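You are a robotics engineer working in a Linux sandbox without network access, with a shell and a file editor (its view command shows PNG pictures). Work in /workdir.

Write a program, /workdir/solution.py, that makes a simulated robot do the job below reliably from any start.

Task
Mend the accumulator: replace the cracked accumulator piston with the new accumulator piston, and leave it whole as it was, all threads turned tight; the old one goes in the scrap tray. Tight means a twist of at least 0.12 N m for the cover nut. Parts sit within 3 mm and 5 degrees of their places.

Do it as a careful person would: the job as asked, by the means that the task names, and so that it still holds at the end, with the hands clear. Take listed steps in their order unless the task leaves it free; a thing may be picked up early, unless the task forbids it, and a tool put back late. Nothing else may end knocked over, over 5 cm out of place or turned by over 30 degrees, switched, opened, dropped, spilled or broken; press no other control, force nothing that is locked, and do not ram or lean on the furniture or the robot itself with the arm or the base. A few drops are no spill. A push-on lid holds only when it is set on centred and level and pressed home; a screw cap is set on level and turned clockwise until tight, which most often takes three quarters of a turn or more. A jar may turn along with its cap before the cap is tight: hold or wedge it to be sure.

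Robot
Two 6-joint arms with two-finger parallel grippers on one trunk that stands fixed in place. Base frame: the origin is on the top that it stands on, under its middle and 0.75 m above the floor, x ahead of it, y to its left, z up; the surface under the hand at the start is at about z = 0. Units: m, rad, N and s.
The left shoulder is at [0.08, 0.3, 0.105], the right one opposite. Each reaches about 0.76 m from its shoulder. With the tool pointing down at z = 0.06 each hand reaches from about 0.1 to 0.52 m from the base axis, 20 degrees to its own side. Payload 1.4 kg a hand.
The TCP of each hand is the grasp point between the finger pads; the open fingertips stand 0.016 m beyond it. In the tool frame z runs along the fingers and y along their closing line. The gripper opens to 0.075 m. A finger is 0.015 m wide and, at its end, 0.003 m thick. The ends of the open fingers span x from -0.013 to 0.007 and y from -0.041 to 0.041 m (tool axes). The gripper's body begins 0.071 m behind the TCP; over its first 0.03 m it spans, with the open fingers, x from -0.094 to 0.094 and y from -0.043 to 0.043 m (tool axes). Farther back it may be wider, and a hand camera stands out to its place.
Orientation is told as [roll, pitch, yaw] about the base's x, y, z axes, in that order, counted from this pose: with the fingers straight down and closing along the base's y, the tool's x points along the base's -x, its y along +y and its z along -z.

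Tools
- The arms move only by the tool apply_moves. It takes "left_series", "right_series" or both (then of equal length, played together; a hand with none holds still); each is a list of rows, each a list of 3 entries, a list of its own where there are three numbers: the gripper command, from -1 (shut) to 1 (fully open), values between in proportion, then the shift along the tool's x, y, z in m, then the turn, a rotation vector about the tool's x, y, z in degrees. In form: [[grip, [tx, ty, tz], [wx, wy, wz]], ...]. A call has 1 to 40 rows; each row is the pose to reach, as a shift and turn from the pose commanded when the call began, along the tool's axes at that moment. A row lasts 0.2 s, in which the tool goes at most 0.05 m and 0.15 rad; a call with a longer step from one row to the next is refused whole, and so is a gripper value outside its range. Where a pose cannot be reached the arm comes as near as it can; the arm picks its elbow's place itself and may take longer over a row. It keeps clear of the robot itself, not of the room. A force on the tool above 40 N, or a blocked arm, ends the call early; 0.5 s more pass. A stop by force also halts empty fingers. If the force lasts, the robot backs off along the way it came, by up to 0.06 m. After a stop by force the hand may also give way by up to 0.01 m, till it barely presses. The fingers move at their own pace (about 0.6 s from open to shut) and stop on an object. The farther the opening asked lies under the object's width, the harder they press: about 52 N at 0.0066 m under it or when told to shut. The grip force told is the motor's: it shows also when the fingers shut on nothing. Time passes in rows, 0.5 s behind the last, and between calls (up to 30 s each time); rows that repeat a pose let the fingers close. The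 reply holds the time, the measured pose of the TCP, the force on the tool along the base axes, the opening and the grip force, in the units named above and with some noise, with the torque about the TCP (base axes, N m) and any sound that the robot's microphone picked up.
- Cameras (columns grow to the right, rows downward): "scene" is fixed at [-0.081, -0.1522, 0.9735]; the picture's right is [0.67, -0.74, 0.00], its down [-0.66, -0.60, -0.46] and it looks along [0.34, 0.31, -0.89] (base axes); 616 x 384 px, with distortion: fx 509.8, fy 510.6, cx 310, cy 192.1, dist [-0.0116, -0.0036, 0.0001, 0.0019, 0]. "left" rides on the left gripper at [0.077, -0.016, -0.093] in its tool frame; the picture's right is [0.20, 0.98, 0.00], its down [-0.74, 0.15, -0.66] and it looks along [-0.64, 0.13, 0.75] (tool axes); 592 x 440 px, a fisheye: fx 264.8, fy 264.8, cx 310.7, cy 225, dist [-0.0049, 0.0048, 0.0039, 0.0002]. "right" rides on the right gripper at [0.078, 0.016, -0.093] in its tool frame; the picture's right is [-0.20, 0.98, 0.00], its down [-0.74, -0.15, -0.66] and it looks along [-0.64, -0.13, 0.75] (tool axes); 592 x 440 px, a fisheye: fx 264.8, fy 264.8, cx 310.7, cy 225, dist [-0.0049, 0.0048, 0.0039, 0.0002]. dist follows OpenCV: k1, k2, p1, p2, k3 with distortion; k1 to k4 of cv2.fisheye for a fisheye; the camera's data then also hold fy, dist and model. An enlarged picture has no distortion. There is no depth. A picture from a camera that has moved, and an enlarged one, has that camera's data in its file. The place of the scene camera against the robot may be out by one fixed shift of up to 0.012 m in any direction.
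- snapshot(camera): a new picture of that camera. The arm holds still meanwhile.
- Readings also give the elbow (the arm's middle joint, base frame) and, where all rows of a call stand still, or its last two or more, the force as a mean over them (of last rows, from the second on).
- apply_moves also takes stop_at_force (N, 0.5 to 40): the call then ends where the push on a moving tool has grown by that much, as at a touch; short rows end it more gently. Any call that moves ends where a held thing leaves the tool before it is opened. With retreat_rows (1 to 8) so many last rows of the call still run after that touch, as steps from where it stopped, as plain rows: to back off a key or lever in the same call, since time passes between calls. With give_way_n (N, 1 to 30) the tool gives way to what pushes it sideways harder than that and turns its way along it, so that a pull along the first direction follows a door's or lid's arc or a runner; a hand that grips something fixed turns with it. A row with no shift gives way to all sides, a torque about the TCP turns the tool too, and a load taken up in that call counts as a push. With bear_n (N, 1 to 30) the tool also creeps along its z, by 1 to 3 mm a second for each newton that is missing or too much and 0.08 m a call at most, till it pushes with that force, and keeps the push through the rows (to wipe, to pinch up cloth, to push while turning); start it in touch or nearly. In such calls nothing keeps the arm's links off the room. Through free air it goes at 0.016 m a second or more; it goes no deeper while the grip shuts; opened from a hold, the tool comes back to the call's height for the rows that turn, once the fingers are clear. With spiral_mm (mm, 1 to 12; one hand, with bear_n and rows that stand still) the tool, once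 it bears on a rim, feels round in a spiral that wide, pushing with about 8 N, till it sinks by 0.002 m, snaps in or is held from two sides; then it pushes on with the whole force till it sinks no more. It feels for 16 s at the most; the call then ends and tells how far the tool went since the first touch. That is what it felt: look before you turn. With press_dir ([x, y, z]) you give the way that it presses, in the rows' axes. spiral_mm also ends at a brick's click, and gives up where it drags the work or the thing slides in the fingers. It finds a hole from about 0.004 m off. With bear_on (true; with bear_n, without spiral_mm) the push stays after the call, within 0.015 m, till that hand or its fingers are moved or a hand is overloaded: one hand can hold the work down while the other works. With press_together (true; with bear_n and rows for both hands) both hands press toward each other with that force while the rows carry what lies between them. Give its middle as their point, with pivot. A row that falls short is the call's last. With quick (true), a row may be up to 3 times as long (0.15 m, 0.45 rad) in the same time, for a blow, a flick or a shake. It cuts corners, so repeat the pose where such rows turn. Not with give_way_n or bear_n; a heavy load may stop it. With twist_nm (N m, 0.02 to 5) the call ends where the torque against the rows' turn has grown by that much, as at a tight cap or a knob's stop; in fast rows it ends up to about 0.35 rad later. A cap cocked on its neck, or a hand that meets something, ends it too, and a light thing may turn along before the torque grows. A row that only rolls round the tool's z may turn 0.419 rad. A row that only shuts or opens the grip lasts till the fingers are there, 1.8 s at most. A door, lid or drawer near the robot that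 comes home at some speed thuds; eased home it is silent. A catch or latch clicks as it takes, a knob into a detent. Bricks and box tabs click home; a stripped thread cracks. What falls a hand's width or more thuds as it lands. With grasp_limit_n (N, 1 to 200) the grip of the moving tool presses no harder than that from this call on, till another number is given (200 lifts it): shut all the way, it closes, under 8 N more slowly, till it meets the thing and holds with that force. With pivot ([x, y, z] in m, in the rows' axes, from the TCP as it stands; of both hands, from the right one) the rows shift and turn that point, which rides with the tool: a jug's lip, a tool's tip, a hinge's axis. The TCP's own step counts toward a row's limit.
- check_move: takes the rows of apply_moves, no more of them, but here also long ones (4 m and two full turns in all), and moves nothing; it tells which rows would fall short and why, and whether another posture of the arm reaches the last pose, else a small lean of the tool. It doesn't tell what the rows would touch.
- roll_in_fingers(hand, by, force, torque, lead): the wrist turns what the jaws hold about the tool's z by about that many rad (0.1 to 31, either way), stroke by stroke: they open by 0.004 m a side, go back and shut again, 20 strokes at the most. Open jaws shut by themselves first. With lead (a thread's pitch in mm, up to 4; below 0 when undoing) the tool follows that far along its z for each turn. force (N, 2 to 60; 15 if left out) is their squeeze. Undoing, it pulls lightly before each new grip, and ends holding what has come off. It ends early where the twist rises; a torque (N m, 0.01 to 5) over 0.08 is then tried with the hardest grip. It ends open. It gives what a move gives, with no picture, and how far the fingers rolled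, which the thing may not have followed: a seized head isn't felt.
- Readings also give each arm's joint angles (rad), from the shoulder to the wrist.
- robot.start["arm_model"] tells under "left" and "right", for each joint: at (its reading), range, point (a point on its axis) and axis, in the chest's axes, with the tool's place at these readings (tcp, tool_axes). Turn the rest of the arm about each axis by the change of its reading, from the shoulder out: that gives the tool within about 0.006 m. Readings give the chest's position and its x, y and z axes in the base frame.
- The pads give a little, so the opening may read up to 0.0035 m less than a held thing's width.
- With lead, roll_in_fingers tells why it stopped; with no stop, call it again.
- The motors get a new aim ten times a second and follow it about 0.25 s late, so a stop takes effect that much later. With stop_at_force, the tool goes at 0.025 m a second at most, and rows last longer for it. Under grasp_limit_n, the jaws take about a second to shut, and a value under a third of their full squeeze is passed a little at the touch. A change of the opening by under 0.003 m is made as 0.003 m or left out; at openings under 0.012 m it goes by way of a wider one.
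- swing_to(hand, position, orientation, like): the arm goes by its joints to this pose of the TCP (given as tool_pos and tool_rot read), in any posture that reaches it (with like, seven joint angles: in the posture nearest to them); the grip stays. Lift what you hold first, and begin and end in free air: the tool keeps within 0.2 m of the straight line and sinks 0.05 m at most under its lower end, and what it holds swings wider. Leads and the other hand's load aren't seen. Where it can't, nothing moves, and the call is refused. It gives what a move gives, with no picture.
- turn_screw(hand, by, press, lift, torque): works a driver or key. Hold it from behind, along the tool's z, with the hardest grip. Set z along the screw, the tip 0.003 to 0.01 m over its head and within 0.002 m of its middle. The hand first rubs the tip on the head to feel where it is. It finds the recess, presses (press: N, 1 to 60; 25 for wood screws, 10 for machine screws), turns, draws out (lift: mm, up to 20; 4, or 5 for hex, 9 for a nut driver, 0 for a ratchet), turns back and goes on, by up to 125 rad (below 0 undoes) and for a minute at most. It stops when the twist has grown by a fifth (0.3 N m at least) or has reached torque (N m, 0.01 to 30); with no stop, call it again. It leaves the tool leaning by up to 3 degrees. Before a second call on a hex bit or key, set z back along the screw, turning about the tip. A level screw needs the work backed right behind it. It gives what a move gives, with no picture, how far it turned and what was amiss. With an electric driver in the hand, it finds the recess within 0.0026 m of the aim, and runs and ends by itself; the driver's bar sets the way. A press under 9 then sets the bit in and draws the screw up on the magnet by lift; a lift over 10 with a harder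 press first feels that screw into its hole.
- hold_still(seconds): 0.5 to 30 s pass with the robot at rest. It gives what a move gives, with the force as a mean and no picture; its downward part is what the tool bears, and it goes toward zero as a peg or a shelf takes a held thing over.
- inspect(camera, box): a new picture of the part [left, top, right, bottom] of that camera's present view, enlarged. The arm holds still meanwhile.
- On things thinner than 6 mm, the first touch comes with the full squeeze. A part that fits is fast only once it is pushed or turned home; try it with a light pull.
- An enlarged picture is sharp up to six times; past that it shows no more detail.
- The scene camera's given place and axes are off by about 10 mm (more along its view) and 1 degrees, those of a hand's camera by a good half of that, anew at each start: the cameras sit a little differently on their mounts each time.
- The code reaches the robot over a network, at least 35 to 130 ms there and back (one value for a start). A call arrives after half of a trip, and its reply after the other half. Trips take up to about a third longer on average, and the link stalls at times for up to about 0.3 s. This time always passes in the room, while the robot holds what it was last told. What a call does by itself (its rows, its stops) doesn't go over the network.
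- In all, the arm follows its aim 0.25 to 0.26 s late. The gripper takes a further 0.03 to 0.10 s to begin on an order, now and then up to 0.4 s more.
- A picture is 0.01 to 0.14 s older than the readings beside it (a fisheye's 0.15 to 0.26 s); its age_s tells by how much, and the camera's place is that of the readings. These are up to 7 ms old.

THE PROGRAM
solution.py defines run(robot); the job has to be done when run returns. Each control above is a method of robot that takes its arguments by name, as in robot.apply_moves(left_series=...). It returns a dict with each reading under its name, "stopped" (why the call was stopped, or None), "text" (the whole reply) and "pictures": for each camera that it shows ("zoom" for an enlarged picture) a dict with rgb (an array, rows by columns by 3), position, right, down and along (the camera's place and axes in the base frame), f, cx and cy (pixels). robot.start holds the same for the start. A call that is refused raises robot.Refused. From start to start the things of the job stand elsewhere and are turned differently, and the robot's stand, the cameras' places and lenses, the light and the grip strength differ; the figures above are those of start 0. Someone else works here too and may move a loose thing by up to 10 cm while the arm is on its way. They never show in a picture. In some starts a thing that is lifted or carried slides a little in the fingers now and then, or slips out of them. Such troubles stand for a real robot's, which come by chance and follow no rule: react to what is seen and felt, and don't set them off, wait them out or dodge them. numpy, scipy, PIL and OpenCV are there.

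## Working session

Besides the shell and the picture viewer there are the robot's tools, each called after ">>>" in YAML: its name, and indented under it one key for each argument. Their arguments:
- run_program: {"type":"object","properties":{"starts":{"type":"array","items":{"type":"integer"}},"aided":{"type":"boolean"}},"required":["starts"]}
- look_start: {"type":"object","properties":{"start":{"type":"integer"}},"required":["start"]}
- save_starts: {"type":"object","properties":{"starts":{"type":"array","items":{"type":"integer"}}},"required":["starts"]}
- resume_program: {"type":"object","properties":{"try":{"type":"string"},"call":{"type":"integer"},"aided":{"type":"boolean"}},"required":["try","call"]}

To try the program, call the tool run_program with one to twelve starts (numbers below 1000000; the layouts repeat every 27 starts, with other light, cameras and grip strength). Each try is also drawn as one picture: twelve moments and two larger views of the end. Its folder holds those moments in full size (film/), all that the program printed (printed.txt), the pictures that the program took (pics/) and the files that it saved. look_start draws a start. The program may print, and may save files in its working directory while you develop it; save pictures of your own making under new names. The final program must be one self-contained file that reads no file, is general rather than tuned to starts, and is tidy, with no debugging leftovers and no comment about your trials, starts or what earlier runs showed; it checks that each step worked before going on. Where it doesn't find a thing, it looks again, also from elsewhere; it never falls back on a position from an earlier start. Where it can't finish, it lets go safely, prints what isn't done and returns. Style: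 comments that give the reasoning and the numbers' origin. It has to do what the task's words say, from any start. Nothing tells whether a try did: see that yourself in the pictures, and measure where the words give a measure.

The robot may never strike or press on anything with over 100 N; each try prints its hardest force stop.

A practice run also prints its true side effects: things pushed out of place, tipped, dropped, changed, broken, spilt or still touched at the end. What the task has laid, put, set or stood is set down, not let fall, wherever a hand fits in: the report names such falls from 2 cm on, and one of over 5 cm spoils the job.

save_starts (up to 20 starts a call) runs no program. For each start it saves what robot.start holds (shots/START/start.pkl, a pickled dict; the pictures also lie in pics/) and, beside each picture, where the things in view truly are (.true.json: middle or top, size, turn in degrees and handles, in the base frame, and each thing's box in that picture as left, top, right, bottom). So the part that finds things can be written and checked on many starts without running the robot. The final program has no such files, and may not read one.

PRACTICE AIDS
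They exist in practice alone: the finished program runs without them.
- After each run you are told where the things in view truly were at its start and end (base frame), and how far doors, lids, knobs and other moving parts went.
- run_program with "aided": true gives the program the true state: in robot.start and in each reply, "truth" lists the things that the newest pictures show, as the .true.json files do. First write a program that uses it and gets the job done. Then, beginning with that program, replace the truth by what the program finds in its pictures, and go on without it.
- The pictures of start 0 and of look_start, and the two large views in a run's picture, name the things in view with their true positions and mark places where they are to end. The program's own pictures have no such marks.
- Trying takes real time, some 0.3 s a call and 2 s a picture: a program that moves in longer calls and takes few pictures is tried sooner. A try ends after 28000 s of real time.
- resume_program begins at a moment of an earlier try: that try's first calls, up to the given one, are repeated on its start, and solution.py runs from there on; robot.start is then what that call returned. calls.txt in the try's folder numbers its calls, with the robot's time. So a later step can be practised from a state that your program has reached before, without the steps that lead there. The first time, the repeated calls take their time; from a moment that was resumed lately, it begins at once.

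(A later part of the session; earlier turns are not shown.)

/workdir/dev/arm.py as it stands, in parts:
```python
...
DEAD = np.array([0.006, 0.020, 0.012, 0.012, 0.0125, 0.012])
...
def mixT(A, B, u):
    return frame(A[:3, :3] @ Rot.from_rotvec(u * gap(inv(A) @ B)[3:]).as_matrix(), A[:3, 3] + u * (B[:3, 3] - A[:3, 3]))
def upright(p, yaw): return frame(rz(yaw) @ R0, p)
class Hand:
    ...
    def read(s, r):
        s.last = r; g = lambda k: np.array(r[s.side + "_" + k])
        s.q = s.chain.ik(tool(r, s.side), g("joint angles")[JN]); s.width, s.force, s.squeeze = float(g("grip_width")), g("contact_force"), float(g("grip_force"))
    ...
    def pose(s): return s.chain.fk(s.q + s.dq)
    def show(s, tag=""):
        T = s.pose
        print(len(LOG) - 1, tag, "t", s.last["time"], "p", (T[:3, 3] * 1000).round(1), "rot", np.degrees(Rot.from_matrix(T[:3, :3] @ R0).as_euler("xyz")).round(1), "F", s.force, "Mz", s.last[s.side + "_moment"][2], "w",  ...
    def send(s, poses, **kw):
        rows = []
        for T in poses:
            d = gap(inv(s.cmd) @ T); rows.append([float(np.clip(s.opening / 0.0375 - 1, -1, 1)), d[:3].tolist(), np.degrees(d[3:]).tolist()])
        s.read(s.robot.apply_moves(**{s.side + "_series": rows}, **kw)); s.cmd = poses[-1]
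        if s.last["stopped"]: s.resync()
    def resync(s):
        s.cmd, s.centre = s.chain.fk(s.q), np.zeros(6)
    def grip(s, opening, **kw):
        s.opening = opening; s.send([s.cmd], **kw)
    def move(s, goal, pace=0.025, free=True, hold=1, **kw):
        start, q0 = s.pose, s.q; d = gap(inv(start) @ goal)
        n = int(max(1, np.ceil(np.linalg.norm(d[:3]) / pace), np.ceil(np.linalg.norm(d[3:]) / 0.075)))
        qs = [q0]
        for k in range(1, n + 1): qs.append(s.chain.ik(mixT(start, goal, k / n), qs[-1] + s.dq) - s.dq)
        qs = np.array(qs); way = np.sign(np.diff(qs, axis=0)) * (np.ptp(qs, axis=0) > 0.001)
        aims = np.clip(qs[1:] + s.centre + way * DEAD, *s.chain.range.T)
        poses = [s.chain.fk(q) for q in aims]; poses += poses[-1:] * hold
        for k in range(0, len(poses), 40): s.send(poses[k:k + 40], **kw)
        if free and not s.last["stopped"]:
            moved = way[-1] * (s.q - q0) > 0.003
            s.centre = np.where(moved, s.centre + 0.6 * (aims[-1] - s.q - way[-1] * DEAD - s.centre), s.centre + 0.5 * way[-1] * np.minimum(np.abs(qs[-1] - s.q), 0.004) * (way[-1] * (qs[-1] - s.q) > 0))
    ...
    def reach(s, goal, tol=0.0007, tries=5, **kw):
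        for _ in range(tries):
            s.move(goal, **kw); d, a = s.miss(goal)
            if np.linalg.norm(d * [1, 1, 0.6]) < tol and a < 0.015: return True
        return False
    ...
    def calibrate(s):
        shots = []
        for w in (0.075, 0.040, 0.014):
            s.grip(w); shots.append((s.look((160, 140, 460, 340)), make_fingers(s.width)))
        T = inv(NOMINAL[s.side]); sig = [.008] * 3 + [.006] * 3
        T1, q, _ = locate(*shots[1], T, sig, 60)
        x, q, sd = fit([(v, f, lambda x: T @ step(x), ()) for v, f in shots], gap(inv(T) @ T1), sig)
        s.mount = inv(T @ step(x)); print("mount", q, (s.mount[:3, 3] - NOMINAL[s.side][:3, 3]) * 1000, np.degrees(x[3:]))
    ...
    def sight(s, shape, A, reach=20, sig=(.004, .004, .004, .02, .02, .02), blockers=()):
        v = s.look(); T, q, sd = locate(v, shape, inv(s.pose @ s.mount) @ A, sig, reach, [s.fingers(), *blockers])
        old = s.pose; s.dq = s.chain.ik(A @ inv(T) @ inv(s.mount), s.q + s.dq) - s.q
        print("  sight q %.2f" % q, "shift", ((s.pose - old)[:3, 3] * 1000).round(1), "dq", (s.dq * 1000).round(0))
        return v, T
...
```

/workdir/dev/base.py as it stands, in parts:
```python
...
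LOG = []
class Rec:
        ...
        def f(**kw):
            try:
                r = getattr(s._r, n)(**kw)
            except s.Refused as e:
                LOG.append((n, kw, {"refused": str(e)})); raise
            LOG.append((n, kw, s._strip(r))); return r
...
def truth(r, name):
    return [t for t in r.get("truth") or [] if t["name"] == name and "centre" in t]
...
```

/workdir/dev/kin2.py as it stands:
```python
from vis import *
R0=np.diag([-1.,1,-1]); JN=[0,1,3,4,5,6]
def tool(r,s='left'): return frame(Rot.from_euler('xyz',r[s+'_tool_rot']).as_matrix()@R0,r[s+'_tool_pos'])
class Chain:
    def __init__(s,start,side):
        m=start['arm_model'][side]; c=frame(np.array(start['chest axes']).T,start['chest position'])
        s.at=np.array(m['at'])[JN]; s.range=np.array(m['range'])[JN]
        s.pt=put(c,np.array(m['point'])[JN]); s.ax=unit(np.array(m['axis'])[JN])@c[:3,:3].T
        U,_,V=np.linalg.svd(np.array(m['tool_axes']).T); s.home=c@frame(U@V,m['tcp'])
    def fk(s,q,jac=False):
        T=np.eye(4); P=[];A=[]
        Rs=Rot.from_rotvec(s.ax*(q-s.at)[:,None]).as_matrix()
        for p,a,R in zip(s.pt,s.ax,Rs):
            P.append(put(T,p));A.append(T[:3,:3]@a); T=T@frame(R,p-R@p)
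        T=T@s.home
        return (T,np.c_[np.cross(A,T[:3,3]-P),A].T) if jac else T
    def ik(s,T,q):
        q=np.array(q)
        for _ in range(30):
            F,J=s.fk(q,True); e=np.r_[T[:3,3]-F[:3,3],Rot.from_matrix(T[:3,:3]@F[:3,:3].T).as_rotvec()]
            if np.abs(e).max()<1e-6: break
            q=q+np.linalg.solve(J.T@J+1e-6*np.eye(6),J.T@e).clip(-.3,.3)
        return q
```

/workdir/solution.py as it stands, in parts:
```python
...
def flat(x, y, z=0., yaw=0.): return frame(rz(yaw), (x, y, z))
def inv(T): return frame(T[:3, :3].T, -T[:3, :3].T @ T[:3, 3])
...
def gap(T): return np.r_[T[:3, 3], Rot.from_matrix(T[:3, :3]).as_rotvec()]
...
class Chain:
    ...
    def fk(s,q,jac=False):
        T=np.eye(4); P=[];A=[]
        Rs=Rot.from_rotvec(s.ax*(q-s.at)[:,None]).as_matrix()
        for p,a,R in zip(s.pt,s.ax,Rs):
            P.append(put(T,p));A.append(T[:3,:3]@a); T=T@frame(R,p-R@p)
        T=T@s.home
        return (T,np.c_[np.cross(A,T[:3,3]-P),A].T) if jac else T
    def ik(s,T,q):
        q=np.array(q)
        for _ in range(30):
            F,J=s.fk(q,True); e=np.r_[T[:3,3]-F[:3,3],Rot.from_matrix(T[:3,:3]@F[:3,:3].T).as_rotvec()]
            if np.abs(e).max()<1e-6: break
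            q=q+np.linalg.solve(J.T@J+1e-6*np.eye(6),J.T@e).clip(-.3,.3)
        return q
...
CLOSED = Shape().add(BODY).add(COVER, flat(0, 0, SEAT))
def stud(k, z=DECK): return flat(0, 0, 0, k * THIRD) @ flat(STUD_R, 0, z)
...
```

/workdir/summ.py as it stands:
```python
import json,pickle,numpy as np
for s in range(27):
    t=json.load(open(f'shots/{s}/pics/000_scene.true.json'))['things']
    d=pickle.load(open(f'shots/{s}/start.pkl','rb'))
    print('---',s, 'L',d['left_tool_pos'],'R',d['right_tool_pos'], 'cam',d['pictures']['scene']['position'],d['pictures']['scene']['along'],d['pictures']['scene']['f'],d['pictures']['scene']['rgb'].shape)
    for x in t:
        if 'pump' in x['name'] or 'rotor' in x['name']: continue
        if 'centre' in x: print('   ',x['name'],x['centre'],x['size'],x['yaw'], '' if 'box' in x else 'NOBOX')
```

View /workdir/runs/009_start6/pics/094_zoom.png

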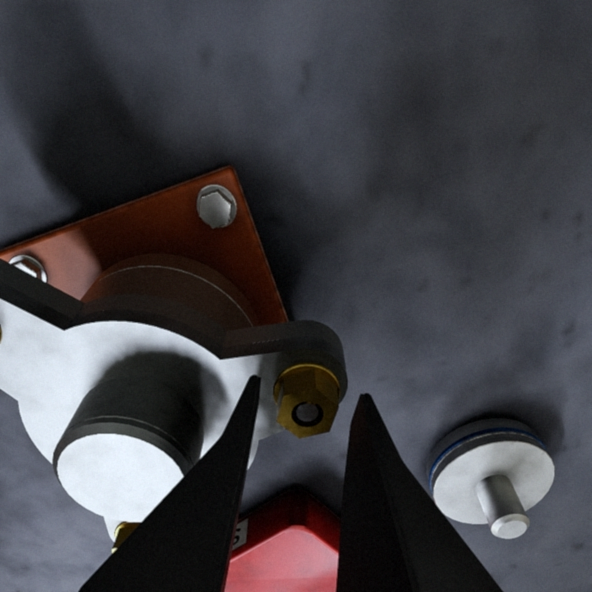

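```bash
cd /workdir && python3 summ.py | cut -c1-250; cat runs/009_start6/calls.txt | head -12; head -c 1500 shots/6/pics/*scene*.true.json
```

```text
--- 0 L [0.3977, 0.2948, 0.115] R [0.3971, -0.2946, 0.1225] cam [-0.081  -0.1522  0.9735] [ 0.3374  0.3058 -0.8903] 509.8 (384, 616, 3)
    new accumulator piston [0.131, 0.0, 0.022] [0.055, 0.055, 0.044] -3.0 
    accumulator cover [0.248, 0.13, 0.067] [0.116, 0.104, 0.03] -90.0 
    cover nut [0.288, 0.13, 0.065] [0.019, 0.019, 0.011] -90.0 
    cover nut [0.208, 0.176, 0.065] [0.019, 0.019, 0.011] -90.0 
    cover nut [0.209, 0.084, 0.065] [0.019, 0.019, 0.011] -90.0 
    leaflet [0.526, 0.196, 0.133] [0.42, 0.193, 0.265] -92.0 
    leaflet [0.564, -0.47, 0.133] [0.42, 0.193, 0.265] -90.0 
    scrap tray [0.258, -0.073, 0.014] [0.13, 0.1, 0.028] -5.0 
--- 1 L [0.3953, 0.2945, 0.1178] R [0.3983, -0.2952, 0.1232] cam [0.0114 0.0198 0.9566] [ 0.2224 -0.0014 -0.975 ] 455.5 (384, 616, 3)
    new accumulator piston [0.106, 0.099, 0.022] [0.055, 0.055, 0.044] 72.0 
    accumulator cover [0.248, 0.13, 0.067] [0.116, 0.104, 0.03] -90.0 
    cover nut [0.288, 0.13, 0.065] [0.019, 0.019, 0.011] -90.0 
    cover nut [0.208, 0.176, 0.065] [0.019, 0.019, 0.011] -90.0 
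    cover nut [0.209, 0.084, 0.065] [0.019, 0.019, 0.011] -90.0 
    leaflet [0.564, -0.47, 0.133] [0.42, 0.193, 0.265] -90.0 
    leaflet [0.552, 0.072, 0.133] [0.42, 0.193, 0.265] -93.0 
    scrap tray [0.266, -0.053, 0.014] [0.13, 0.1, 0.028] 41.0 
--- 2 L [0.3967, 0.2947, 0.1147] R [0.3978, -0.2944, 0.1217] cam [0.0146 0.1674 0.8964] [ 0.3707 -0.1521 -0.9162] 502.7 (384, 616, 3)
    new accumulator piston [0.09, -0.07, 0.022] [0.055, 0.055, 0.044] -17.0 
    accumulator cover [0.298, 0.03, 0.067] [0.116, 0.104, 0.03] -90.0 
    cover nut [0.338, 0.03, 0.065] [0.019, 0.019, 0.011] -90.0 
    cover nut [0.258, 0.076, 0.065] [0.019, 0.019, 0.011] -90.0 
    cover nut [0.259, -0.016, 0.065] [0.019, 0.019, 0.011] -90.0 
    scrap tray [0.42, 0.066, 0.014] [0.13, 0.1, 0.028] -36.0 
    leaflet [0.614, 0.03, 0.133] [0.42, 0.193, 0.265] -90.0 
    leaflet [0.614, -0.57, 0.133] [0.42, 0.193, 0.265] -90.0 
--- 3 L [0.3972, 0.2934, 0.1143] R [0.3972, -0.2947, 0.1219] cam [ 0.1209 -0.448   0.8435] [ 0.1381  0.5455 -0.8266] 488.8 (384, 616, 3)
    new accumulator piston [0.411, 0.205, 0.022] [0.055, 0.055, 0.044] 92.0 
    accumulator cover [0.298, 0.08, 0.067] [0.116, 0.104, 0.03] -90.0 
    cover nut [0.338, 0.08, 0.065] [0.019, 0.019, 0.011] -90.0 
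    cover nut [0.258, 0.126, 0.065] [0.019, 0.019, 0.011] -90.0 
    cover nut [0.259, 0.034, 0.065] [0.019, 0.019, 0.011] -90.0 
    leaflet [0.59, 0.121, 0.133] [0.42, 0.193, 0.265] -87.0 
    scrap tray [0.328, -0.021, 0.014] [0.13, 0.1, 0.028] 8.0 
    leaflet [0.614, -0.52, 0.133] [0.42, 0.193, 0.265] -90.0 
--- 4 L [0.3976, 0.2937, 0.1142] R [0.398, -0.2946, 0.1217] cam [ 0.0763 -0.1181  0.9351] [ 0.2872  0.1246 -0.9497] 473.1 (384, 616, 3)
    new accumulator piston [0.304, -0.057, 0.022] [0.055, 0.055, 0.044] 126.0 
    accumulator cover [0.298, 0.08, 0.067] [0.116, 0.104, 0.03] -90.0 
    cover nut [0.338, 0.08, 0.065] [0.019, 0.019, 0.011] -90.0 
    cover nut [0.258, 0.126, 0.065] [0.019, 0.019, 0.011] -90.0 
    cover nut [0.259, 0.034, 0.065] [0.019, 0.019, 0.011] -90.0 
    scrap tray [0.401, 0.101, 0.014] [0.13, 0.1, 0.028] 84.0 
    leaflet [0.594, 0.052, 0.133] [0.42, 0.193, 0.265] -91.0 
    leaflet [0.614, -0.52, 0.133] [0.42, 0.193, 0.265] -90.0 
--- 5 L [0.3054, 0.2944, 0.1257] R [0.3979, -0.2942, 0.122] cam [-0.1417  0.0441  0.9719] [ 0.3234 -0.0239 -0.946 ] 509.8 (384, 616, 3)
    new accumulator piston [0.213, 0.318, 0.022] [0.055, 0.055, 0.044] 35.0 
    accumulator cover [0.198, 0.18, 0.067] [0.116, 0.104, 0.03] -90.0 
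    cover nut [0.238, 0.18, 0.065] [0.019, 0.019, 0.011] -90.0 
    cover nut [0.158, 0.226, 0.065] [0.019, 0.019, 0.011] -90.0 
    cover nut [0.159, 0.134, 0.065] [0.019, 0.019, 0.011] -90.0 
    leaflet [0.514, -0.42, 0.133] [0.42, 0.193, 0.265] -90.0 
    leaflet [0.456, 0.179, 0.133] [0.42, 0.193, 0.265] -90.0 
    scrap tray [0.27, 0.0, 0.014] [0.13, 0.1, 0.028] -90.0 
--- 6 L [0.3967, 0.2945, 0.1152] R [0.3978, -0.2947, 0.1224] cam [-0.1052 -0.0328  0.9443] [ 0.3836  0.021  -0.9233] 509.8 (384, 616, 3)
    new accumulator piston [0.348, -0.027, 0.022] [0.055, 0.055, 0.044] -148.0 
    accumulator cover [0.248, 0.08, 0.067] [0.116, 0.104, 0.03] -90.0 
    cover nut [0.288, 0.08, 0.065] [0.019, 0.019, 0.011] -90.0 
    cover nut [0.208, 0.126, 0.065] [0.019, 0.019, 0.011] -90.0 
    cover nut [0.209, 0.034, 0.065] [0.019, 0.019, 0.011] -90.0 
    leaflet [0.542, 0.11, 0.133] [0.42, 0.193, 0.265] -95.0 
    leaflet [0.564, -0.52, 0.133] [0.42, 0.193, 0.265] -90.0 
    scrap tray [0.217, -0.083, 0.014] [0.13, 0.1, 0.028] -157.0 
--- 7 L [0.3969, 0.294, 0.1147] R [0.398, -0.2948, 0.122] cam [-0.0618  0.1925  0.9716] [ 0.388  -0.0962 -0.9166] 509.8 (384, 616, 3)
    new accumulator piston [0.211, 0.21, 0.022] [0.055, 0.055, 0.044] -128.0 
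    accumulator cover [0.298, 0.08, 0.067] [0.116, 0.104, 0.03] -90.0 
    cover nut [0.338, 0.08, 0.065] [0.019, 0.019, 0.011] -90.0 
    cover nut [0.258, 0.126, 0.065] [0.019, 0.019, 0.011] -90.0 
    cover nut [0.259, 0.034, 0.065] [0.019, 0.019, 0.011] -90.0 
    leaflet [0.507, 0.211, 0.133] [0.42, 0.193, 0.265] -99.0 
    scrap tray [0.37, -0.1, 0.014] [0.13, 0.1, 0.028] -90.0 
    leaflet [0.614, -0.52, 0.133] [0.42, 0.193, 0.265] -90.0 
--- 8 L [0.3065, 0.2949, 0.1299] R [0.3978, -0.2944, 0.1242] cam [-0.1157  0.0541  0.9868] [ 0.3177 -0.0254 -0.9479] 509.8 (384, 616, 3)
    new accumulator piston [0.087, 0.147, 0.022] [0.055, 0.055, 0.044] -133.0 
    accumulator cover [0.198, 0.03, 0.067] [0.116, 0.104, 0.03] -90.0 
    cover nut [0.238, 0.03, 0.065] [0.019, 0.019, 0.011] -90.0 
    cover nut [0.158, 0.076, 0.065] [0.019, 0.019, 0.011] -90.0 
    cover nut [0.159, -0.016, 0.065] [0.019, 0.019, 0.011] -90.0 
    leaflet [0.43, 0.149, 0.133] [0.42, 0.193, 0.265] -99.0 
    leaflet [0.514, -0.57, 0.133] [0.42, 0.193, 0.265] -90.0 
    scrap tray [0.103, -0.141, 0.014] [0.13, 0.1, 0.028] 11.0 
--- 9 L [0.3983, 0.2952, 0.1412] R [0.3021, -0.2422, 0.293] cam [0.0163 0.2674 0.9306] [ 0.2233 -0.302  -0.9268] 501.4 (384, 616, 3)
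    new accumulator piston [0.149, -0.16, 0.022] [0.055, 0.055, 0.044] -38.0 
    accumulator cover [0.197, -0.013, 0.067] [0.116, 0.104, 0.03] -135.0 
    cover nut [0.225, -0.041, 0.065] [0.019, 0.019, 0.011] -135.0 
    cover nut [0.201, 0.048, 0.065] [0.019, 0.019, 0.011] -135.0 
    cover nut [0.136, -0.017, 0.065] [0.019, 0.019, 0.011] -135.0 
    leaflet [0.426, -0.238, 0.133] [0.42, 0.193, 0.265] -135.0 
    scrap tray [0.322, -0.06, 0.014] [0.13, 0.1, 0.028] 164.0 
--- 10 L [0.3974, 0.2944, 0.1142] R [0.3983, -0.2947, 0.1216] cam [-0.0359  0.3835  0.7955] [ 0.355  -0.5056 -0.7863] 509.8 (384, 616, 3)
    new accumulator piston [0.195, 0.111, 0.022] [0.055, 0.055, 0.044] 32.0 
    accumulator cover [0.298, -0.02, 0.067] [0.116, 0.104, 0.03] -90.0 
    cover nut [0.338, -0.02, 0.065] [0.019, 0.019, 0.011] -90.0 
    cover nut [0.258, 0.026, 0.065] [0.019, 0.019, 0.011] -90.0 
    cover nut [0.259, -0.066, 0.065] [0.019, 0.019, 0.011] -90.0 
    scrap tray [0.412, 0.027, 0.014] [0.13, 0.1, 0.028] 164.0 
    leaflet [0.616, -0.044, 0.133] [0.42, 0.193, 0.265] -89.0 
    leaflet [0.614, -0.62, 0.133] [0.42, 0.193, 0.265] -90.0 
--- 11 L [0.3058, 0.2944, 0.1154] R [0.3982, -0.2952, 0.1219] cam [-0.0282 -0.0082  0.9643] [ 0.2361  0.0045 -0.9717] 496.6 (384, 616, 3)
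    new accumulator piston [0.108, 0.1, 0.022] [0.055, 0.055, 0.044] -155.0 
    accumulator cover [0.248, 0.08, 0.067] [0.116, 0.104, 0.03] -90.0 
    cover nut [0.288, 0.08, 0.065] [0.019, 0.019, 0.011] -90.0 
    cover nut [0.208, 0.126, 0.065] [0.019, 0.019, 0.011] -90.0 
    cover nut [0.209, 0.034, 0.065] [0.019, 0.019, 0.011] -90.0 
    leaflet [0.488, 0.11, 0.133] [0.42, 0.193, 0.265] -80.0 
    leaflet [0.564, -0.52, 0.133] [0.42, 0.193, 0.265] -90.0 
    scrap tray [0.179, -0.069, 0.014] [0.13, 0.1, 0.028] 64.0 
--- 12 L [0.3974, 0.2945, 0.1145] R [0.3989, -0.2948, 0.1217] cam [-0.0217  0.0196  0.8927] [ 0.3601 -0.016  -0.9328] 481.7 (384, 616, 3)
    new accumulator piston [0.262, -0.144, 0.022] [0.055, 0.055, 0.044] -20.0 
    accumulator cover [0.298, 0.03, 0.067] [0.116, 0.104, 0.03] -90.0 
    cover nut [0.338, 0.03, 0.065] [0.019, 0.019, 0.011] -90.0 
    cover nut [0.258, 0.076, 0.065] [0.019, 0.019, 0.011] -90.0 
    cover nut [0.259, -0.016, 0.065] [0.019, 0.019, 0.011] -90.0 
    scrap tray [0.414, 0.074, 0.014] [0.13, 0.1, 0.028] 72.0 
    leaflet [0.614, -0.57, 0.133] [0.42, 0.193, 0.265] -90.0 
    leaflet [0.608, -0.012, 0.133] [0.42, 0.193, 0.265] -91.0 
--- 13 L [0.3974, 0.2938, 0.1134] R [0.3983, -0.2942, 0.1214] cam [ 0.0362 -0.5497  0.763 ] [ 0.2591  0.6832 -0.6827] 501.0 (384, 616, 3)
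    new accumulator piston [0.281, 0.302, 0.022] [0.055, 0.055, 0.044] -60.0 
    accumulator cover [0.298, 0.18, 0.067] [0.116, 0.104, 0.03] -90.0 
    cover nut [0.338, 0.18, 0.065] [0.019, 0.019, 0.011] -90.0 
    cover nut [0.258, 0.226, 0.065] [0.019, 0.019, 0.011] -90.0 
    cover nut [0.259, 0.134, 0.065] [0.019, 0.019, 0.011] -90.0 
    leaflet [0.567, 0.271, 0.133] [0.42, 0.193, 0.265] -86.0 
    leaflet [0.614, -0.42, 0.133] [0.42, 0.193, 0.265] -90.0 
    scrap tray [0.37, 0.0, 0.014] [0.13, 0.1, 0.028] -90.0 
--- 14 L [0.3983, 0.2946, 0.1079] R [0.3981, -0.2945, 0.1221] cam [ 0.0182 -0.1126  0.9104] [ 0.3334  0.167  -0.9279] 509.8 (384, 616, 3)
    new accumulator piston [0.125, -0.01, 0.022] [0.055, 0.055, 0.044] 149.0 
    accumulator cover [0.298, 0.03, 0.067] [0.116, 0.104, 0.03] -90.0 
    cover nut [0.338, 0.03, 0.065] [0.019, 0.019, 0.011] -90.0 
    cover nut [0.258, 0.076, 0.065] [0.019, 0.019, 0.011] -90.0 
    cover nut [0.259, -0.016, 0.065] [0.019, 0.019, 0.011] -90.0 
    scrap tray [0.332, -0.112, 0.014] [0.13, 0.1, 0.028] 47.0 
    leaflet [0.565, 0.019, 0.133] [0.42, 0.193, 0.265] -97.0 
    leaflet [0.614, -0.57, 0.133] [0.42, 0.193, 0.265] -90.0 
--- 15 L [0.3979, 0.2943, 0.1142] R [0.3982, -0.2948, 0.1218] cam [-0.0075  0.103   0.9403] [ 0.2898 -0.104  -0.9514] 456.6 (384, 616, 3)
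    new accumulator piston [0.302, 0.182, 0.022] [0.055, 0.055, 0.044] -45.0 
    accumulator cover [0.248, 0.08, 0.067] [0.116, 0.104, 0.03] -90.0 
    cover nut [0.288, 0.08, 0.065] [0.019, 0.019, 0.011] -90.0 
    cover nut [0.208, 0.126, 0.065] [0.019, 0.019, 0.011] -90.0 
    cover nut [0.209, 0.034, 0.065] [0.019, 0.019, 0.011] -90.0 
    leaflet [0.564, -0.52, 0.133] [0.42, 0.193, 0.265] -90.0 
    scrap tray [0.325, -0.026, 0.014] [0.13, 0.1, 0.028] -175.0 
    leaflet [0.542, -0.015, 0.133] [0.42, 0.193, 0.265] -90.0 
--- 16 L [0.3979, 0.295, 0.1133] R [0.3979, -0.2948, 0.122] cam [-0.0219  0.3092  0.9921] [ 0.3185 -0.1611 -0.9341] 509.8 (384, 616, 3)
    new accumulator piston [0.194, 0.072, 0.022] [0.055, 0.055, 0.044] -153.0 
    accumulator cover [0.248, 0.18, 0.067] [0.116, 0.104, 0.03] -90.0 
    cover nut [0.288, 0.18, 0.065] [0.019, 0.019, 0.011] -90.0 
    cover nut [0.208, 0.226, 0.065] [0.019, 0.019, 0.011] -90.0 
    cover nut [0.209, 0.134, 0.065] [0.019, 0.019, 0.011] -90.0 
    scrap tray [0.366, 0.223, 0.014] [0.13, 0.1, 0.028] -70.0 
    leaflet [0.562, 0.242, 0.133] [0.42, 0.193, 0.265] -91.0 
    leaflet [0.564, -0.42, 0.133] [0.42, 0.193, 0.265] -90.0 
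--- 17 L [0.3981, 0.2941, 0.1146] R [0.3978, -0.2946, 0.1225] cam [ 0.0602 -0.0065  0.9729] [ 0.2303  0.0017 -0.9731] 483.0 (384, 616, 3)
    new accumulator piston [0.14, 0.104, 0.022] [0.055, 0.055, 0.044] -107.0 
    accumulator cover [0.298, 0.18, 0.067] [0.116, 0.104, 0.03] -90.0 
    cover nut [0.338, 0.18, 0.065] [0.019, 0.019, 0.011] -90.0 
    cover nut [0.258, 0.226, 0.065] [0.019, 0.019, 0.011] -90.0 
    cover nut [0.259, 0.134, 0.065] [0.019, 0.019, 0.011] -90.0 
    leaflet [0.614, -0.42, 0.133] [0.42, 0.193, 0.265] -90.0 
    leaflet [0.601, 0.116, 0.133] [0.42, 0.193, 0.265] -88.0 
    scrap tray [0.37, 0.0, 0.014] [0.13, 0.1, 0.028] -90.0 
--- 18 L [0.3963, 0.2937, 0.1196] R [0.3977, -0.2951, 0.122] cam [-0.0891 -0.1357  0.9421] [ 0.3791  0.2987 -0.8758] 509.8 (384, 616, 3)
    new accumulator piston [0.188, 0.009, 0.022] [0.055, 0.055, 0.044] -141.0 
    accumulator cover [0.198, 0.18, 0.067] [0.116, 0.104, 0.03] -90.0 
    cover nut [0.238, 0.18, 0.065] [0.019, 0.019, 0.011] -90.0 
    cover nut [0.158, 0.226, 0.065] [0.019, 0.019, 0.011] -90.0 
    cover nut [0.159, 0.134, 0.065] [0.019, 0.019, 0.011] -90.0 
    leaflet [0.514, -0.42, 0.133] [0.42, 0.193, 0.265] -90.0 
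    scrap tray [0.301, 0.101, 0.014] [0.13, 0.1, 0.028] -93.0 
    leaflet [0.518, 0.083, 0.133] [0.42, 0.193, 0.265] -91.0 
--- 19 L [0.3977, 0.2944, 0.118] R [0.3982, -0.2948, 0.1226] cam [0.0426 0.0499 0.9588] [ 0.2178 -0.0552 -0.9744] 499.4 (384, 616, 3)
    new accumulator piston [0.114, -0.047, 0.022] [0.055, 0.055, 0.044] -13.0 
    accumulator cover [0.248, -0.02, 0.067] [0.116, 0.104, 0.03] -90.0 
    cover nut [0.288, -0.02, 0.065] [0.019, 0.019, 0.011] -90.0 
    cover nut [0.208, 0.026, 0.065] [0.019, 0.019, 0.011] -90.0 
    cover nut [0.209, -0.066, 0.065] [0.019, 0.019, 0.011] -90.0 
    scrap tray [0.32, -0.2, 0.014] [0.13, 0.1, 0.028] -90.0 
    leaflet [0.524, 0.036, 0.133] [0.42, 0.193, 0.265] -85.0 
    leaflet [0.564, -0.62, 0.133] [0.42, 0.193, 0.265] -90.0 
--- 20 L [0.3979, 0.2945, 0.115] R [0.3976, -0.2938, 0.1226] cam [ 0.0201 -0.1533  0.9881] [ 0.2638  0.3087 -0.9139] 509.8 (384, 616, 3)
    new accumulator piston [0.213, -0.033, 0.022] [0.055, 0.055, 0.044] -52.0 
    accumulator cover [0.298, 0.18, 0.067] [0.116, 0.104, 0.03] -90.0 
    cover nut [0.338, 0.18, 0.065] [0.019, 0.019, 0.011] -90.0 
    cover nut [0.258, 0.226, 0.065] [0.019, 0.019, 0.011] -90.0 
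    cover nut [0.259, 0.134, 0.065] [0.019, 0.019, 0.011] -90.0 
    scrap tray [0.418, 0.163, 0.014] [0.13, 0.1, 0.028] -23.0 
    leaflet [0.614, 0.18, 0.133] [0.42, 0.193, 0.265] -90.0 
    leaflet [0.614, -0.42, 0.133] [0.42, 0.193, 0.265] -90.0 
--- 21 L [0.3975, 0.2936, 0.1136] R [0.3979, -0.2948, 0.1218] cam [0.0931 0.0769 0.9226] [ 0.2439 -0.0511 -0.9685] 417.1 (384, 616, 3)
    new accumulator piston [0.155, 0.006, 0.022] [0.055, 0.055, 0.044] 48.0 
    accumulator cover [0.298, 0.03, 0.067] [0.116, 0.104, 0.03] -90.0 
    cover nut [0.338, 0.03, 0.065] [0.019, 0.019, 0.011] -90.0 
    cover nut [0.258, 0.076, 0.065] [0.019, 0.019, 0.011] -90.0 
    cover nut [0.259, -0.016, 0.065] [0.019, 0.019, 0.011] -90.0 
    scrap tray [0.411, -0.011, 0.014] [0.13, 0.1, 0.028] 131.0 
    leaflet [0.614, -0.57, 0.133] [0.42, 0.193, 0.265] -90.0 
    leaflet [0.613, 0.002, 0.133] [0.42, 0.193, 0.265] -91.0 
--- 22 L [0.3972, 0.2942, 0.1143] R [0.3981, -0.2952, 0.122] cam [-0.02   -0.0565  0.9004] [ 0.3639  0.0423 -0.9305] 498.3 (384, 616, 3)
    new accumulator piston [0.225, 0.185, 0.022] [0.055, 0.055, 0.044] 110.0 
    accumulator cover [0.298, 0.08, 0.067] [0.116, 0.104, 0.03] -90.0 
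    cover nut [0.338, 0.08, 0.065] [0.019, 0.019, 0.011] -90.0 
    cover nut [0.258, 0.126, 0.065] [0.019, 0.019, 0.011] -90.0 
    cover nut [0.259, 0.034, 0.065] [0.019, 0.019, 0.011] -90.0 
    leaflet [0.614, -0.52, 0.133] [0.42, 0.193, 0.265] -90.0 
    scrap tray [0.392, 0.0, 0.014] [0.13, 0.1, 0.028] 96.0 
    leaflet [0.578, 0.019, 0.133] [0.42, 0.193, 0.265] -94.0 
--- 23 L [0.3975, 0.2934, 0.1254] R [0.3981, -0.295, 0.1221] cam [-0.0634  0.0982  0.9124] [ 0.3778 -0.1648 -0.9111] 509.8 (384, 616, 3)
    new accumulator piston [0.242, 0.173, 0.022] [0.055, 0.055, 0.044] -153.0 
    accumulator cover [0.298, 0.08, 0.067] [0.116, 0.104, 0.03] -90.0 
    cover nut [0.338, 0.08, 0.065] [0.019, 0.019, 0.011] -90.0 
    cover nut [0.258, 0.126, 0.065] [0.019, 0.019, 0.011] -90.0 
    cover nut [0.259, 0.034, 0.065] [0.019, 0.019, 0.011] -90.0 
    leaflet [0.528, 0.08, 0.133] [0.42, 0.193, 0.265] -82.0 
    scrap tray [0.219, -0.146, 0.014] [0.13, 0.1, 0.028] 20.0 
    leaflet [0.614, -0.52, 0.133] [0.42, 0.193, 0.265] -90.0 
--- 24 L [0.3972, 0.2951, 0.1147] R [0.3986, -0.2944, 0.122] cam [0.1042 0.0122 0.9591] [ 0.1785 -0.0024 -0.9839] 450.2 (384, 616, 3)
    new accumulator piston [0.126, -0.091, 0.022] [0.055, 0.055, 0.044] -142.0 
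    accumulator cover [0.298, 0.03, 0.067] [0.116, 0.104, 0.03] -90.0 
    cover nut [0.338, 0.03, 0.065] [0.019, 0.019, 0.011] -90.0 
    cover nut [0.258, 0.076, 0.065] [0.019, 0.019, 0.011] -90.0 
    cover nut [0.259, -0.016, 0.065] [0.019, 0.019, 0.011] -90.0 
    scrap tray [0.415, 0.035, 0.014] [0.13, 0.1, 0.028] 7.0 
    leaflet [0.609, 0.058, 0.133] [0.42, 0.193, 0.265] -93.0 
    leaflet [0.614, -0.57, 0.133] [0.42, 0.193, 0.265] -90.0 
--- 25 L [0.3877, 0.2204, 0.13] R [0.3985, -0.2948, 0.1221] cam [-0.0512  0.0975  1.0122] [ 0.2553 -0.0015 -0.9669] 473.1 (384, 616, 3)
    new accumulator piston [0.222, 0.253, 0.022] [0.055, 0.055, 0.044] -154.0 
    accumulator cover [0.198, 0.08, 0.067] [0.116, 0.104, 0.03] -90.0 
    cover nut [0.238, 0.08, 0.065] [0.019, 0.019, 0.011] -90.0 
    cover nut [0.158, 0.126, 0.065] [0.019, 0.019, 0.011] -90.0 
    cover nut [0.159, 0.034, 0.065] [0.019, 0.019, 0.011] -90.0 
    leaflet [0.49, 0.185, 0.133] [0.42, 0.193, 0.265] -93.0 
    leaflet [0.514, -0.52, 0.133] [0.42, 0.193, 0.265] -90.0 
    scrap tray [0.161, -0.116, 0.014] [0.13, 0.1, 0.028] 130.0 
--- 26 L [0.398, 0.2944, 0.1144] R [0.3985, -0.2952, 0.1216] cam [-0.0625 -0.1924  0.9536] [ 0.3274  0.295  -0.8977] 509.8 (384, 616, 3)
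    new accumulator piston [0.367, 0.151, 0.022] [0.055, 0.055, 0.044] 77.0 
    accumulator cover [0.248, 0.08, 0.067] [0.116, 0.104, 0.03] -90.0 
    cover nut [0.288, 0.08, 0.065] [0.019, 0.019, 0.011] -90.0 
    cover nut [0.208, 0.126, 0.065] [0.019, 0.019, 0.011] -90.0 
    cover nut [0.209, 0.034, 0.065] [0.019, 0.019, 0.011] -90.0 
    leaflet [0.555, 0.137, 0.133] [0.42, 0.193, 0.265] -92.0 
    scrap tray [0.32, -0.1, 0.014] [0.13, 0.1, 0.028] -90.0 
    leaflet [0.564, -0.52, 0.133] [0.42, 0.193, 0.265] -90.0 
1 1.4 s apply_moves
2 4.6 s apply_moves
3 5.4 s apply_moves
4 5.4 s inspect
5 6.4 s apply_moves
6 6.5 s inspect
7 7.4 s apply_moves
8 7.5 s inspect
9 8.7 s apply_moves
10 8.8 s inspect
11 13.3 s apply_moves
12 14.2 s apply_moves
{"time_s": 0.0, "things": [{"name": "new accumulator piston", "centre": [0.348, -0.027, 0.022], "size": [0.055, 0.055, 0.044], "yaw": -148.0, "tilt": 0, "foot_top_z": [0.0, 0.044], "box": [311, 149, 338, 177]}, {"name": "accumulator cover", "centre": [0.248, 0.08, 0.067], "size": [0.116, 0.104, 0.03], "yaw": -90.0, "tilt": 0, "foot_top_z": [0.052, 0.082], "box": [234, 172, 296, 225]}, {"name": "cover nut", "centre": [0.288, 0.08, 0.065], "size": [0.019, 0.019, 0.011], "yaw": -90.0, "tilt": 0, "foot_top_z": [0.059, 0.07], "box": [263, 171, 273, 182]}, {"name": "cover nut", "centre": [0.208, 0.126, 0.065], "size": [0.019, 0.019, 0.011], "yaw": -90.0, "tilt": 0, "foot_top_z": [0.059, 0.07], "box": [236, 209, 245, 220]}, {"name": "cover nut", "centre": [0.209, 0.034, 0.065], "size": [0.019, 0.019, 0.011], "yaw": -90.0, "tilt": 0, "foot_top_z": [0.059, 0.07], "box": [285, 211, 294, 222]}, {"name": "scrap tray", "top": [0.217, -0.083, 0.004], "size": [0.12, 0.09], "yaw": -157.0}, {"name": "pump cover", "centre": [0.31, -0.35, 0.012], "size":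 [0.11, 0.072, 0.024], "yaw": -90.0, "tilt": 0, "foot_top_z": [0.0, 0.024], "box": [454, 169, 493, 204]}, {"name": "leaflet", "centre": [0.542, 0.11, 0.133], "size": [0.42, 0.193, 0.265], "yaw": -95.0, "tilt": 0, "foot_top_z": [0.0, 0.265], "box": [153, -5, 374, 132]}, {"name": "outer rotor", "centre": [0.2, -0.375, 0.006], "size": [0.056, 0.056, 0.012], "yaw": -90.0, "tilt": 0, "foot_top_z": [0.0, 0.012]}, {"name": "leaflet", "centre": [0.564, 
```

```bash
cd /workdir && python3 - <<'E'
import re
s=open('dev/arm.py').read()
old=s[s.index("    def send(s, poses"):s.index("    def resync")]
new='''    def send(s, poses, **kw):
        k = 2.8 if kw.get("quick") else 0.93; path = []
        for A, B in zip([s.cmd] + list(poses), poses):
            d = gap(inv(A) @ B); n = int(max(1, np.ceil(np.linalg.norm(d[:3]) / (0.05 * k)), np.ceil(np.linalg.norm(d[3:]) / (0.15 * k))))
            path += [mixT(A, B, (i + 1) / n) for i in range(n)]
        while path:
            rows = []
            for T in path[:40]:
                d = gap(inv(s.cmd) @ T)
                if rows and np.linalg.norm(d[3:]) > 2.6:
                    prev = np.radians(rows[-1][2]); other = d[3:] * (1 - 2 * np.pi / np.linalg.norm(d[3:]))
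                    if np.linalg.norm(other - prev) < np.linalg.norm(d[3:] - prev): d[3:] = other
                rows.append([float(np.clip(s.opening / 0.0375 - 1, -1, 1)), d[:3].tolist(), np.degrees(d[3:]).tolist()])
            s.read(s.robot.apply_moves(**{s.side + "_series": rows}, **kw)); s.cmd = path[len(rows) - 1]; path = path[40:]
            if s.last["stopped"]: s.resync(); break
'''
s=s.replace(old,new).replace("        for k in range(0, len(poses), 40): s.send(poses[k:k + 40], **kw)\n","        s.send(poses, **kw)\n")
s=s.replace('''        print("  sight q %.2f" % q, "shift", ((s.pose - old)[:3, 3] * 1000).round(1), "dq", (s.dq * 1000).round(0))''','''        s.note = "q %.2f" % q + " shift " + str(((s.pose - old)[:3, 3] * 1000).round(1))''')
s+='''
def roll(h, p, y0, y1, z0, z1, pace=0.11, hold=1, **kw):
    n = int(np.ceil(abs(y1 - y0) / pace)); qs = [h.q]
    for k in range(1, n + 1): qs.append(h.chain.ik(upright([p[0], p[1], z0 + (z1 - z0) * k / n], y0 + (y1 - y0) * k / n), qs[-1] + h.dq) - h.dq)
    qs = np.array(qs); way = np.clip(np.gradient(qs, axis=0)[1:] / (0.02 * pace), -1, 1)
    poses = [h.chain.fk(q) for q in np.clip(qs[1:] + h.centre + way * DEAD, *h.chain.range.T)]
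    h.send(poses + poses[-1:] * hold, **kw)
def restore(robot, blob):
    import base64, zlib
    out = []
    for o in pickle.loads(zlib.decompress(base64.b64decode(blob))):
        if isinstance(o, dict) and "chain" in o:
            h = Hand.__new__(Hand); h.__dict__.update(o); h.robot = robot
            c = Chain.__new__(Chain); c.__dict__.update(o["chain"]); h.chain = c; o = h
        out.append(o)
    return out
BASE_CALL = 0
def checkpoint(name, *objs):
    out = []
    for o in objs:
        if isinstance(o, Hand):
            o = dict(o.__dict__); o["robot"] = None; o["chain"] = o["chain"].__dict__; o["last"] = {k: v for k, v in o["last"].items() if k != "pictures"}
        out.append(o)
    pickle.dump(out, open(f"ck_{name}.pkl", "wb")); print("CHECKPOINT", name, len(LOG) - 1)
'''
open('dev/arm.py','w').write(s)
E
cat > mk.sh <<'E'
#!/bin/bash
# mk.sh exp.py [checkpoint.pkl]
cd /workdir; { cat dev/base.py; for f in vis kin2 shapes arm; do sed '/^from \(vis\|kin2\|shapes\) import/d' dev/$f.py; done; 
if [ -n "$2" ]; then python3 -c "import base64,zlib,sys;print('BLOB =',repr(base64.b64encode(zlib.compress(open(sys.argv[1],'rb').read())).decode()))" "$2"; fi
cat "$1"; } > solution.py; python3 -c "import ast;ast.parse(open('solution.py').read())"
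E
cat > dev/e7.py <<'E'
def main(robot):
    h = Hand(robot, "left")
    n = np.array([t["centre"] for t in truth(robot.start, "cover nut")]); c = n.mean(0) * [1, 1, 0]
    A = flat(*c); yaw = np.arctan2(c[1] - 0.3, c[0] - 0.06)
    h.move(upright([0.33, 0.28, 0.14], 0))
    h.move(upright(c + [0, 0, 0.135], yaw)); h.show()
    h.calibrate(); h.grip(0.03)
    h.sight(CLOSED, A, 70, (.015, .015, .015, .08, .08, .08))
    p = (A @ stud(0))[:3, 3]; y0 = np.radians(-150); y1 = np.radians(28)
    for z in (0.036, 0.0185):
        h.reach(upright(p + [0, 0, z], y0)); h.show()
        h.sight(CLOSED, A)
    z = 0.0775
    def nut():
        t = min(truth(LOG[-1][2], "cover nut"), key=lambda t: np.linalg.norm(np.array(t["centre"]) - p))
        print("   nut", t["centre"], t["yaw"], t["tilt"], t["foot_top_z"], h.note); return t["foot_top_z"][0]
    for k in range(22):
        h.reach(upright([p[0], p[1], z], y0), tol=0.0012, tries=2)
        h.grip(0); h.show("shut")
        roll(h, p, y0, y1, z, z + 0.0006, pace=0.3, quick=True); h.show("rolled")
        z0 = h.pose[2, 3]
        if k > 2:
            G = h.pose; G[2, 3] += 0.004; h.move(G, free=False); h.show("pulled")
            if h.pose[2, 3] - z0 > 0.0032:
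                h.sight(CLOSED, A); 
                if nut() > z - 0.0185 + 0.0025: print("OFF?"); break
        h.grip(0.03)
        roll(h, p, y1, y0, z, z, pace=0.3, quick=True); h.show("back")
        h.sight(CLOSED, A); z = nut() + 0.0185
    checkpoint("a", h, A)
E
./mk.sh dev/e7.py
```

```text
(no output)
```

>>> run_program:
  starts: [6]
  aided: true

```text
start 6: the program ran to its end; ended at 153 s after 114 calls; force stops 0; side effects: cover nut is still touched; picture: runs/010_start6/film.png
truly, at the start (base frame, m): new accumulator piston middle [0.348, -0.027, 0.022], turned -148.0 degrees; accumulator cover middle [0.248, 0.08, 0.067], turned -90.0 degrees; cover nut middle [0.288, 0.08, 0.065], turned -90.0 degrees; cover nut middle [0.208, 0.126, 0.065], turned -90.0 degrees; cover nut middle [0.209, 0.034, 0.065], turned -90.0 degrees; scrap tray top [0.217, -0.083, 0.004], turned -157.0 degrees; pump cover middle [0.31, -0.35, 0.012], turned -90.0 degrees; leaflet middle [0.542, 0.11, 0.133], turned -95.0 degrees; outer rotor middle [0.2, -0.375, 0.006], turned -90.0 degrees; leaflet middle [0.564, -0.52, 0.133], turned -90.0 degrees; pump dowel middle [0.355, -0.555, 0.017], turned -90.0 degrees; pump body middle [0.235, -0.52, 0.018], turned -90.0 degrees; scrap tray middle [0.217, -0.083, 0.014], turned -157.0 degrees; pump dowel middle [0.355, -0.595, 0.017], turned -90.0 degrees; inner rotor middle [0.365, 0.6, 0.028], turned -92.0 degrees; pump screw middle [0.355, -0.635, 0.014], turned -90.0 degrees
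truly, at the end (base frame, m): new accumulator piston middle [0.348, -0.027, 0.022], turned -148.0 degrees; accumulator cover middle [0.248, 0.08, 0.067], turned -90.0 degrees; cover nut middle [0.288, 0.081, 0.079], turned -10.0 degrees; cover nut middle [0.208, 0.126, 0.065], turned -90.0 degrees; cover nut middle [0.208, 0.034, 0.065], turned -90.0 degrees; scrap tray top [0.217, -0.083, 0.004], turned -157.0 degrees; pump cover middle [0.31, -0.35, 0.012], turned -90.0 degrees; scrap tray middle [0.217, -0.083, 0.014], turned -157.0 degrees; outer rotor middle [0.2, -0.375, 0.006], turned -90.0 degrees; leaflet middle [0.542, 0.11, 0.133], turned -95.0 degrees; leaflet middle [0.564, -0.52, 0.133], turned -90.0 degrees; pump dowel middle [0.355, -0.555, 0.017], turned -90.0 degrees; pump body middle [0.235, -0.52, 0.018], turned -90.0 degrees; pump dowel middle [0.355, -0.595, 0.017], turned -90.0 degrees; pump screw middle [0.355, -0.635, 0.014], turned -90.0 degrees; pump screw middle [0.355, -0.675, 0.014], turned -90.0 degrees
88, 0.08, 0.069] 171.0 0 [0.064, 0.075] q 0.78 shift [-0.7  0.6 -1.3]
81 shut t 107.1 p [287.9  81.7  80.2] rot [  -0.4   -0.3 -149.8] F [-4.   2.7  0.5] Mz 0.02 w 0.0176 53.1 
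82 rolled t 110.0 p [288.9  77.7  81.9] rot [-0.4  0.1 26.6] F [ 3.4 -3.3  0. ] Mz -0.11 w 0.0176 53.2 
83 pulled t 111.0 p [287.8  77.3  82.3] rot [-0.1  0.3 27.1] F [-1.7  0.1 -7. ] Mz 0.01 w 0.0176 53.2 
85 back t 114.9 p [288.6  78.   84.7] rot [   0.3   -0.2 -149.2] F [ 3.3 -4.5  0.3] Mz 0.08 w 0.0296 0.0 
   nut [0.288, 0.08, 0.07] -11.0 0 [0.064, 0.075] q 0.80 shift [-0.3  0.2  0. ]
89 shut t 118.1 p [287.1  81.2  84.4] rot [  -0.2    0.5 -149.7] F [ 3.8 -3.3  1.2] Mz -0.04 w 0.0142 52.8 
90 rolled t 121.1 p [288.4  77.8  85.2] rot [-1.   0.2 26.7] F [ 2.3 -3.1  1.5] Mz -0.08 w 0.0142 52.6 
91 pulled t 122.0 p [287.2  77.7  85.8] rot [-0.8  0.6 27.1] F [-1.4 -0.9 -8.1] Mz -0.02 w 0.0142 52.7 
93 back t 125.9 p [288.2  79.8  83.6] rot [   0.2   -0.3 -149.1] F [ 3.9 -5.   0.7] Mz 0.06 w 0.0302 0.0 
   nut [0.288, 0.08, 0.07] 175.0 0 [0.065, 0.076] q 0.78 shift [ 0.7 -0.1  0.3]
97 shut t 129.1 p [287.6  81.7  81.9] rot [  -0.8    0.1 -149.6] F [-0.3  0.8  2. ] Mz -0.04 w 0.0174 53.2 
98 rolled t 132.1 p [288.7  77.9  83.5] rot [-0.8  0.4 26.7] F [ 3.2 -2.4  0. ] Mz -0.09 w 0.0174 52.2 
99 pulled t 133.1 p [287.2  77.6  83.8] rot [-0.6  0.7 27. ] F [-3.   1.3 -7.9] Mz 0.08 w 0.0174 53.3 
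101 back t 136.8 p [288.7  79.   85. ] rot [   0.8   -0.3 -149.1] F [ 3.3 -3.9  1.4] Mz 0.02 w 0.0294 0.1 
   nut [0.288, 0.08, 0.071] -8.0 0 [0.066, 0.077] q 0.79 shift [-0.2 -0.  -0.3]
104 shut t 139.0 p [287.   81.   83.8] rot [  -0.4    0.  -150.4] F [-2.8  4.7  0.1] Mz 0.03 w 0.0174 52.7 
105 rolled t 142.0 p [289.1  78.3  85. ] rot [-1.   0.2 26.7] F [ 2.5 -3.2 -1.3] Mz -0.08 w 0.0174 53.0 
106 pulled t 142.9 p [287.8  77.9  85.7] rot [-0.8  0.4 27.1] F [-1.1 -1.  -5.3] Mz 0.04 w 0.0174 52.9 
108 back t 146.8 p [288.7  79.5  87.1] rot [   0.8   -0.3 -149.1] F [ 2.4 -3.2  0.6] Mz 0.02 w 0.0294 0.1 
   nut [0.288, 0.08, 0.072] 172.0 0 [0.066, 0.077] q 0.78 shift [-0.2  0.1  0.1]
111 shut t 149.1 p [287.2  81.2  83.6] rot [  -0.6   -0.  -150.4] F [-2.3  2.7  0.2] Mz 0.02 w 0.0176 53.0 
112 rolled t 152.1 p [288.8  77.9  86.6] rot [-1.2  0.4 27.3] F [ 4.7 -3.4  0.5] Mz -0.04 w 0.0176 52.6 
113 pulled t 153.0 p [287.7  78.3  91.4] rot [-1.3  0.5 27.8] F [ 1.5 -0.2 -2.6] Mz 0.11 w 0.0176 52.7 
   nut [0.287, 0.081, 0.079] -10.0 1 [0.073, 0.085] q 0.81 shift [-0.4  2.8 -2.6]
OFF?
CHECKPOINT a 114
```

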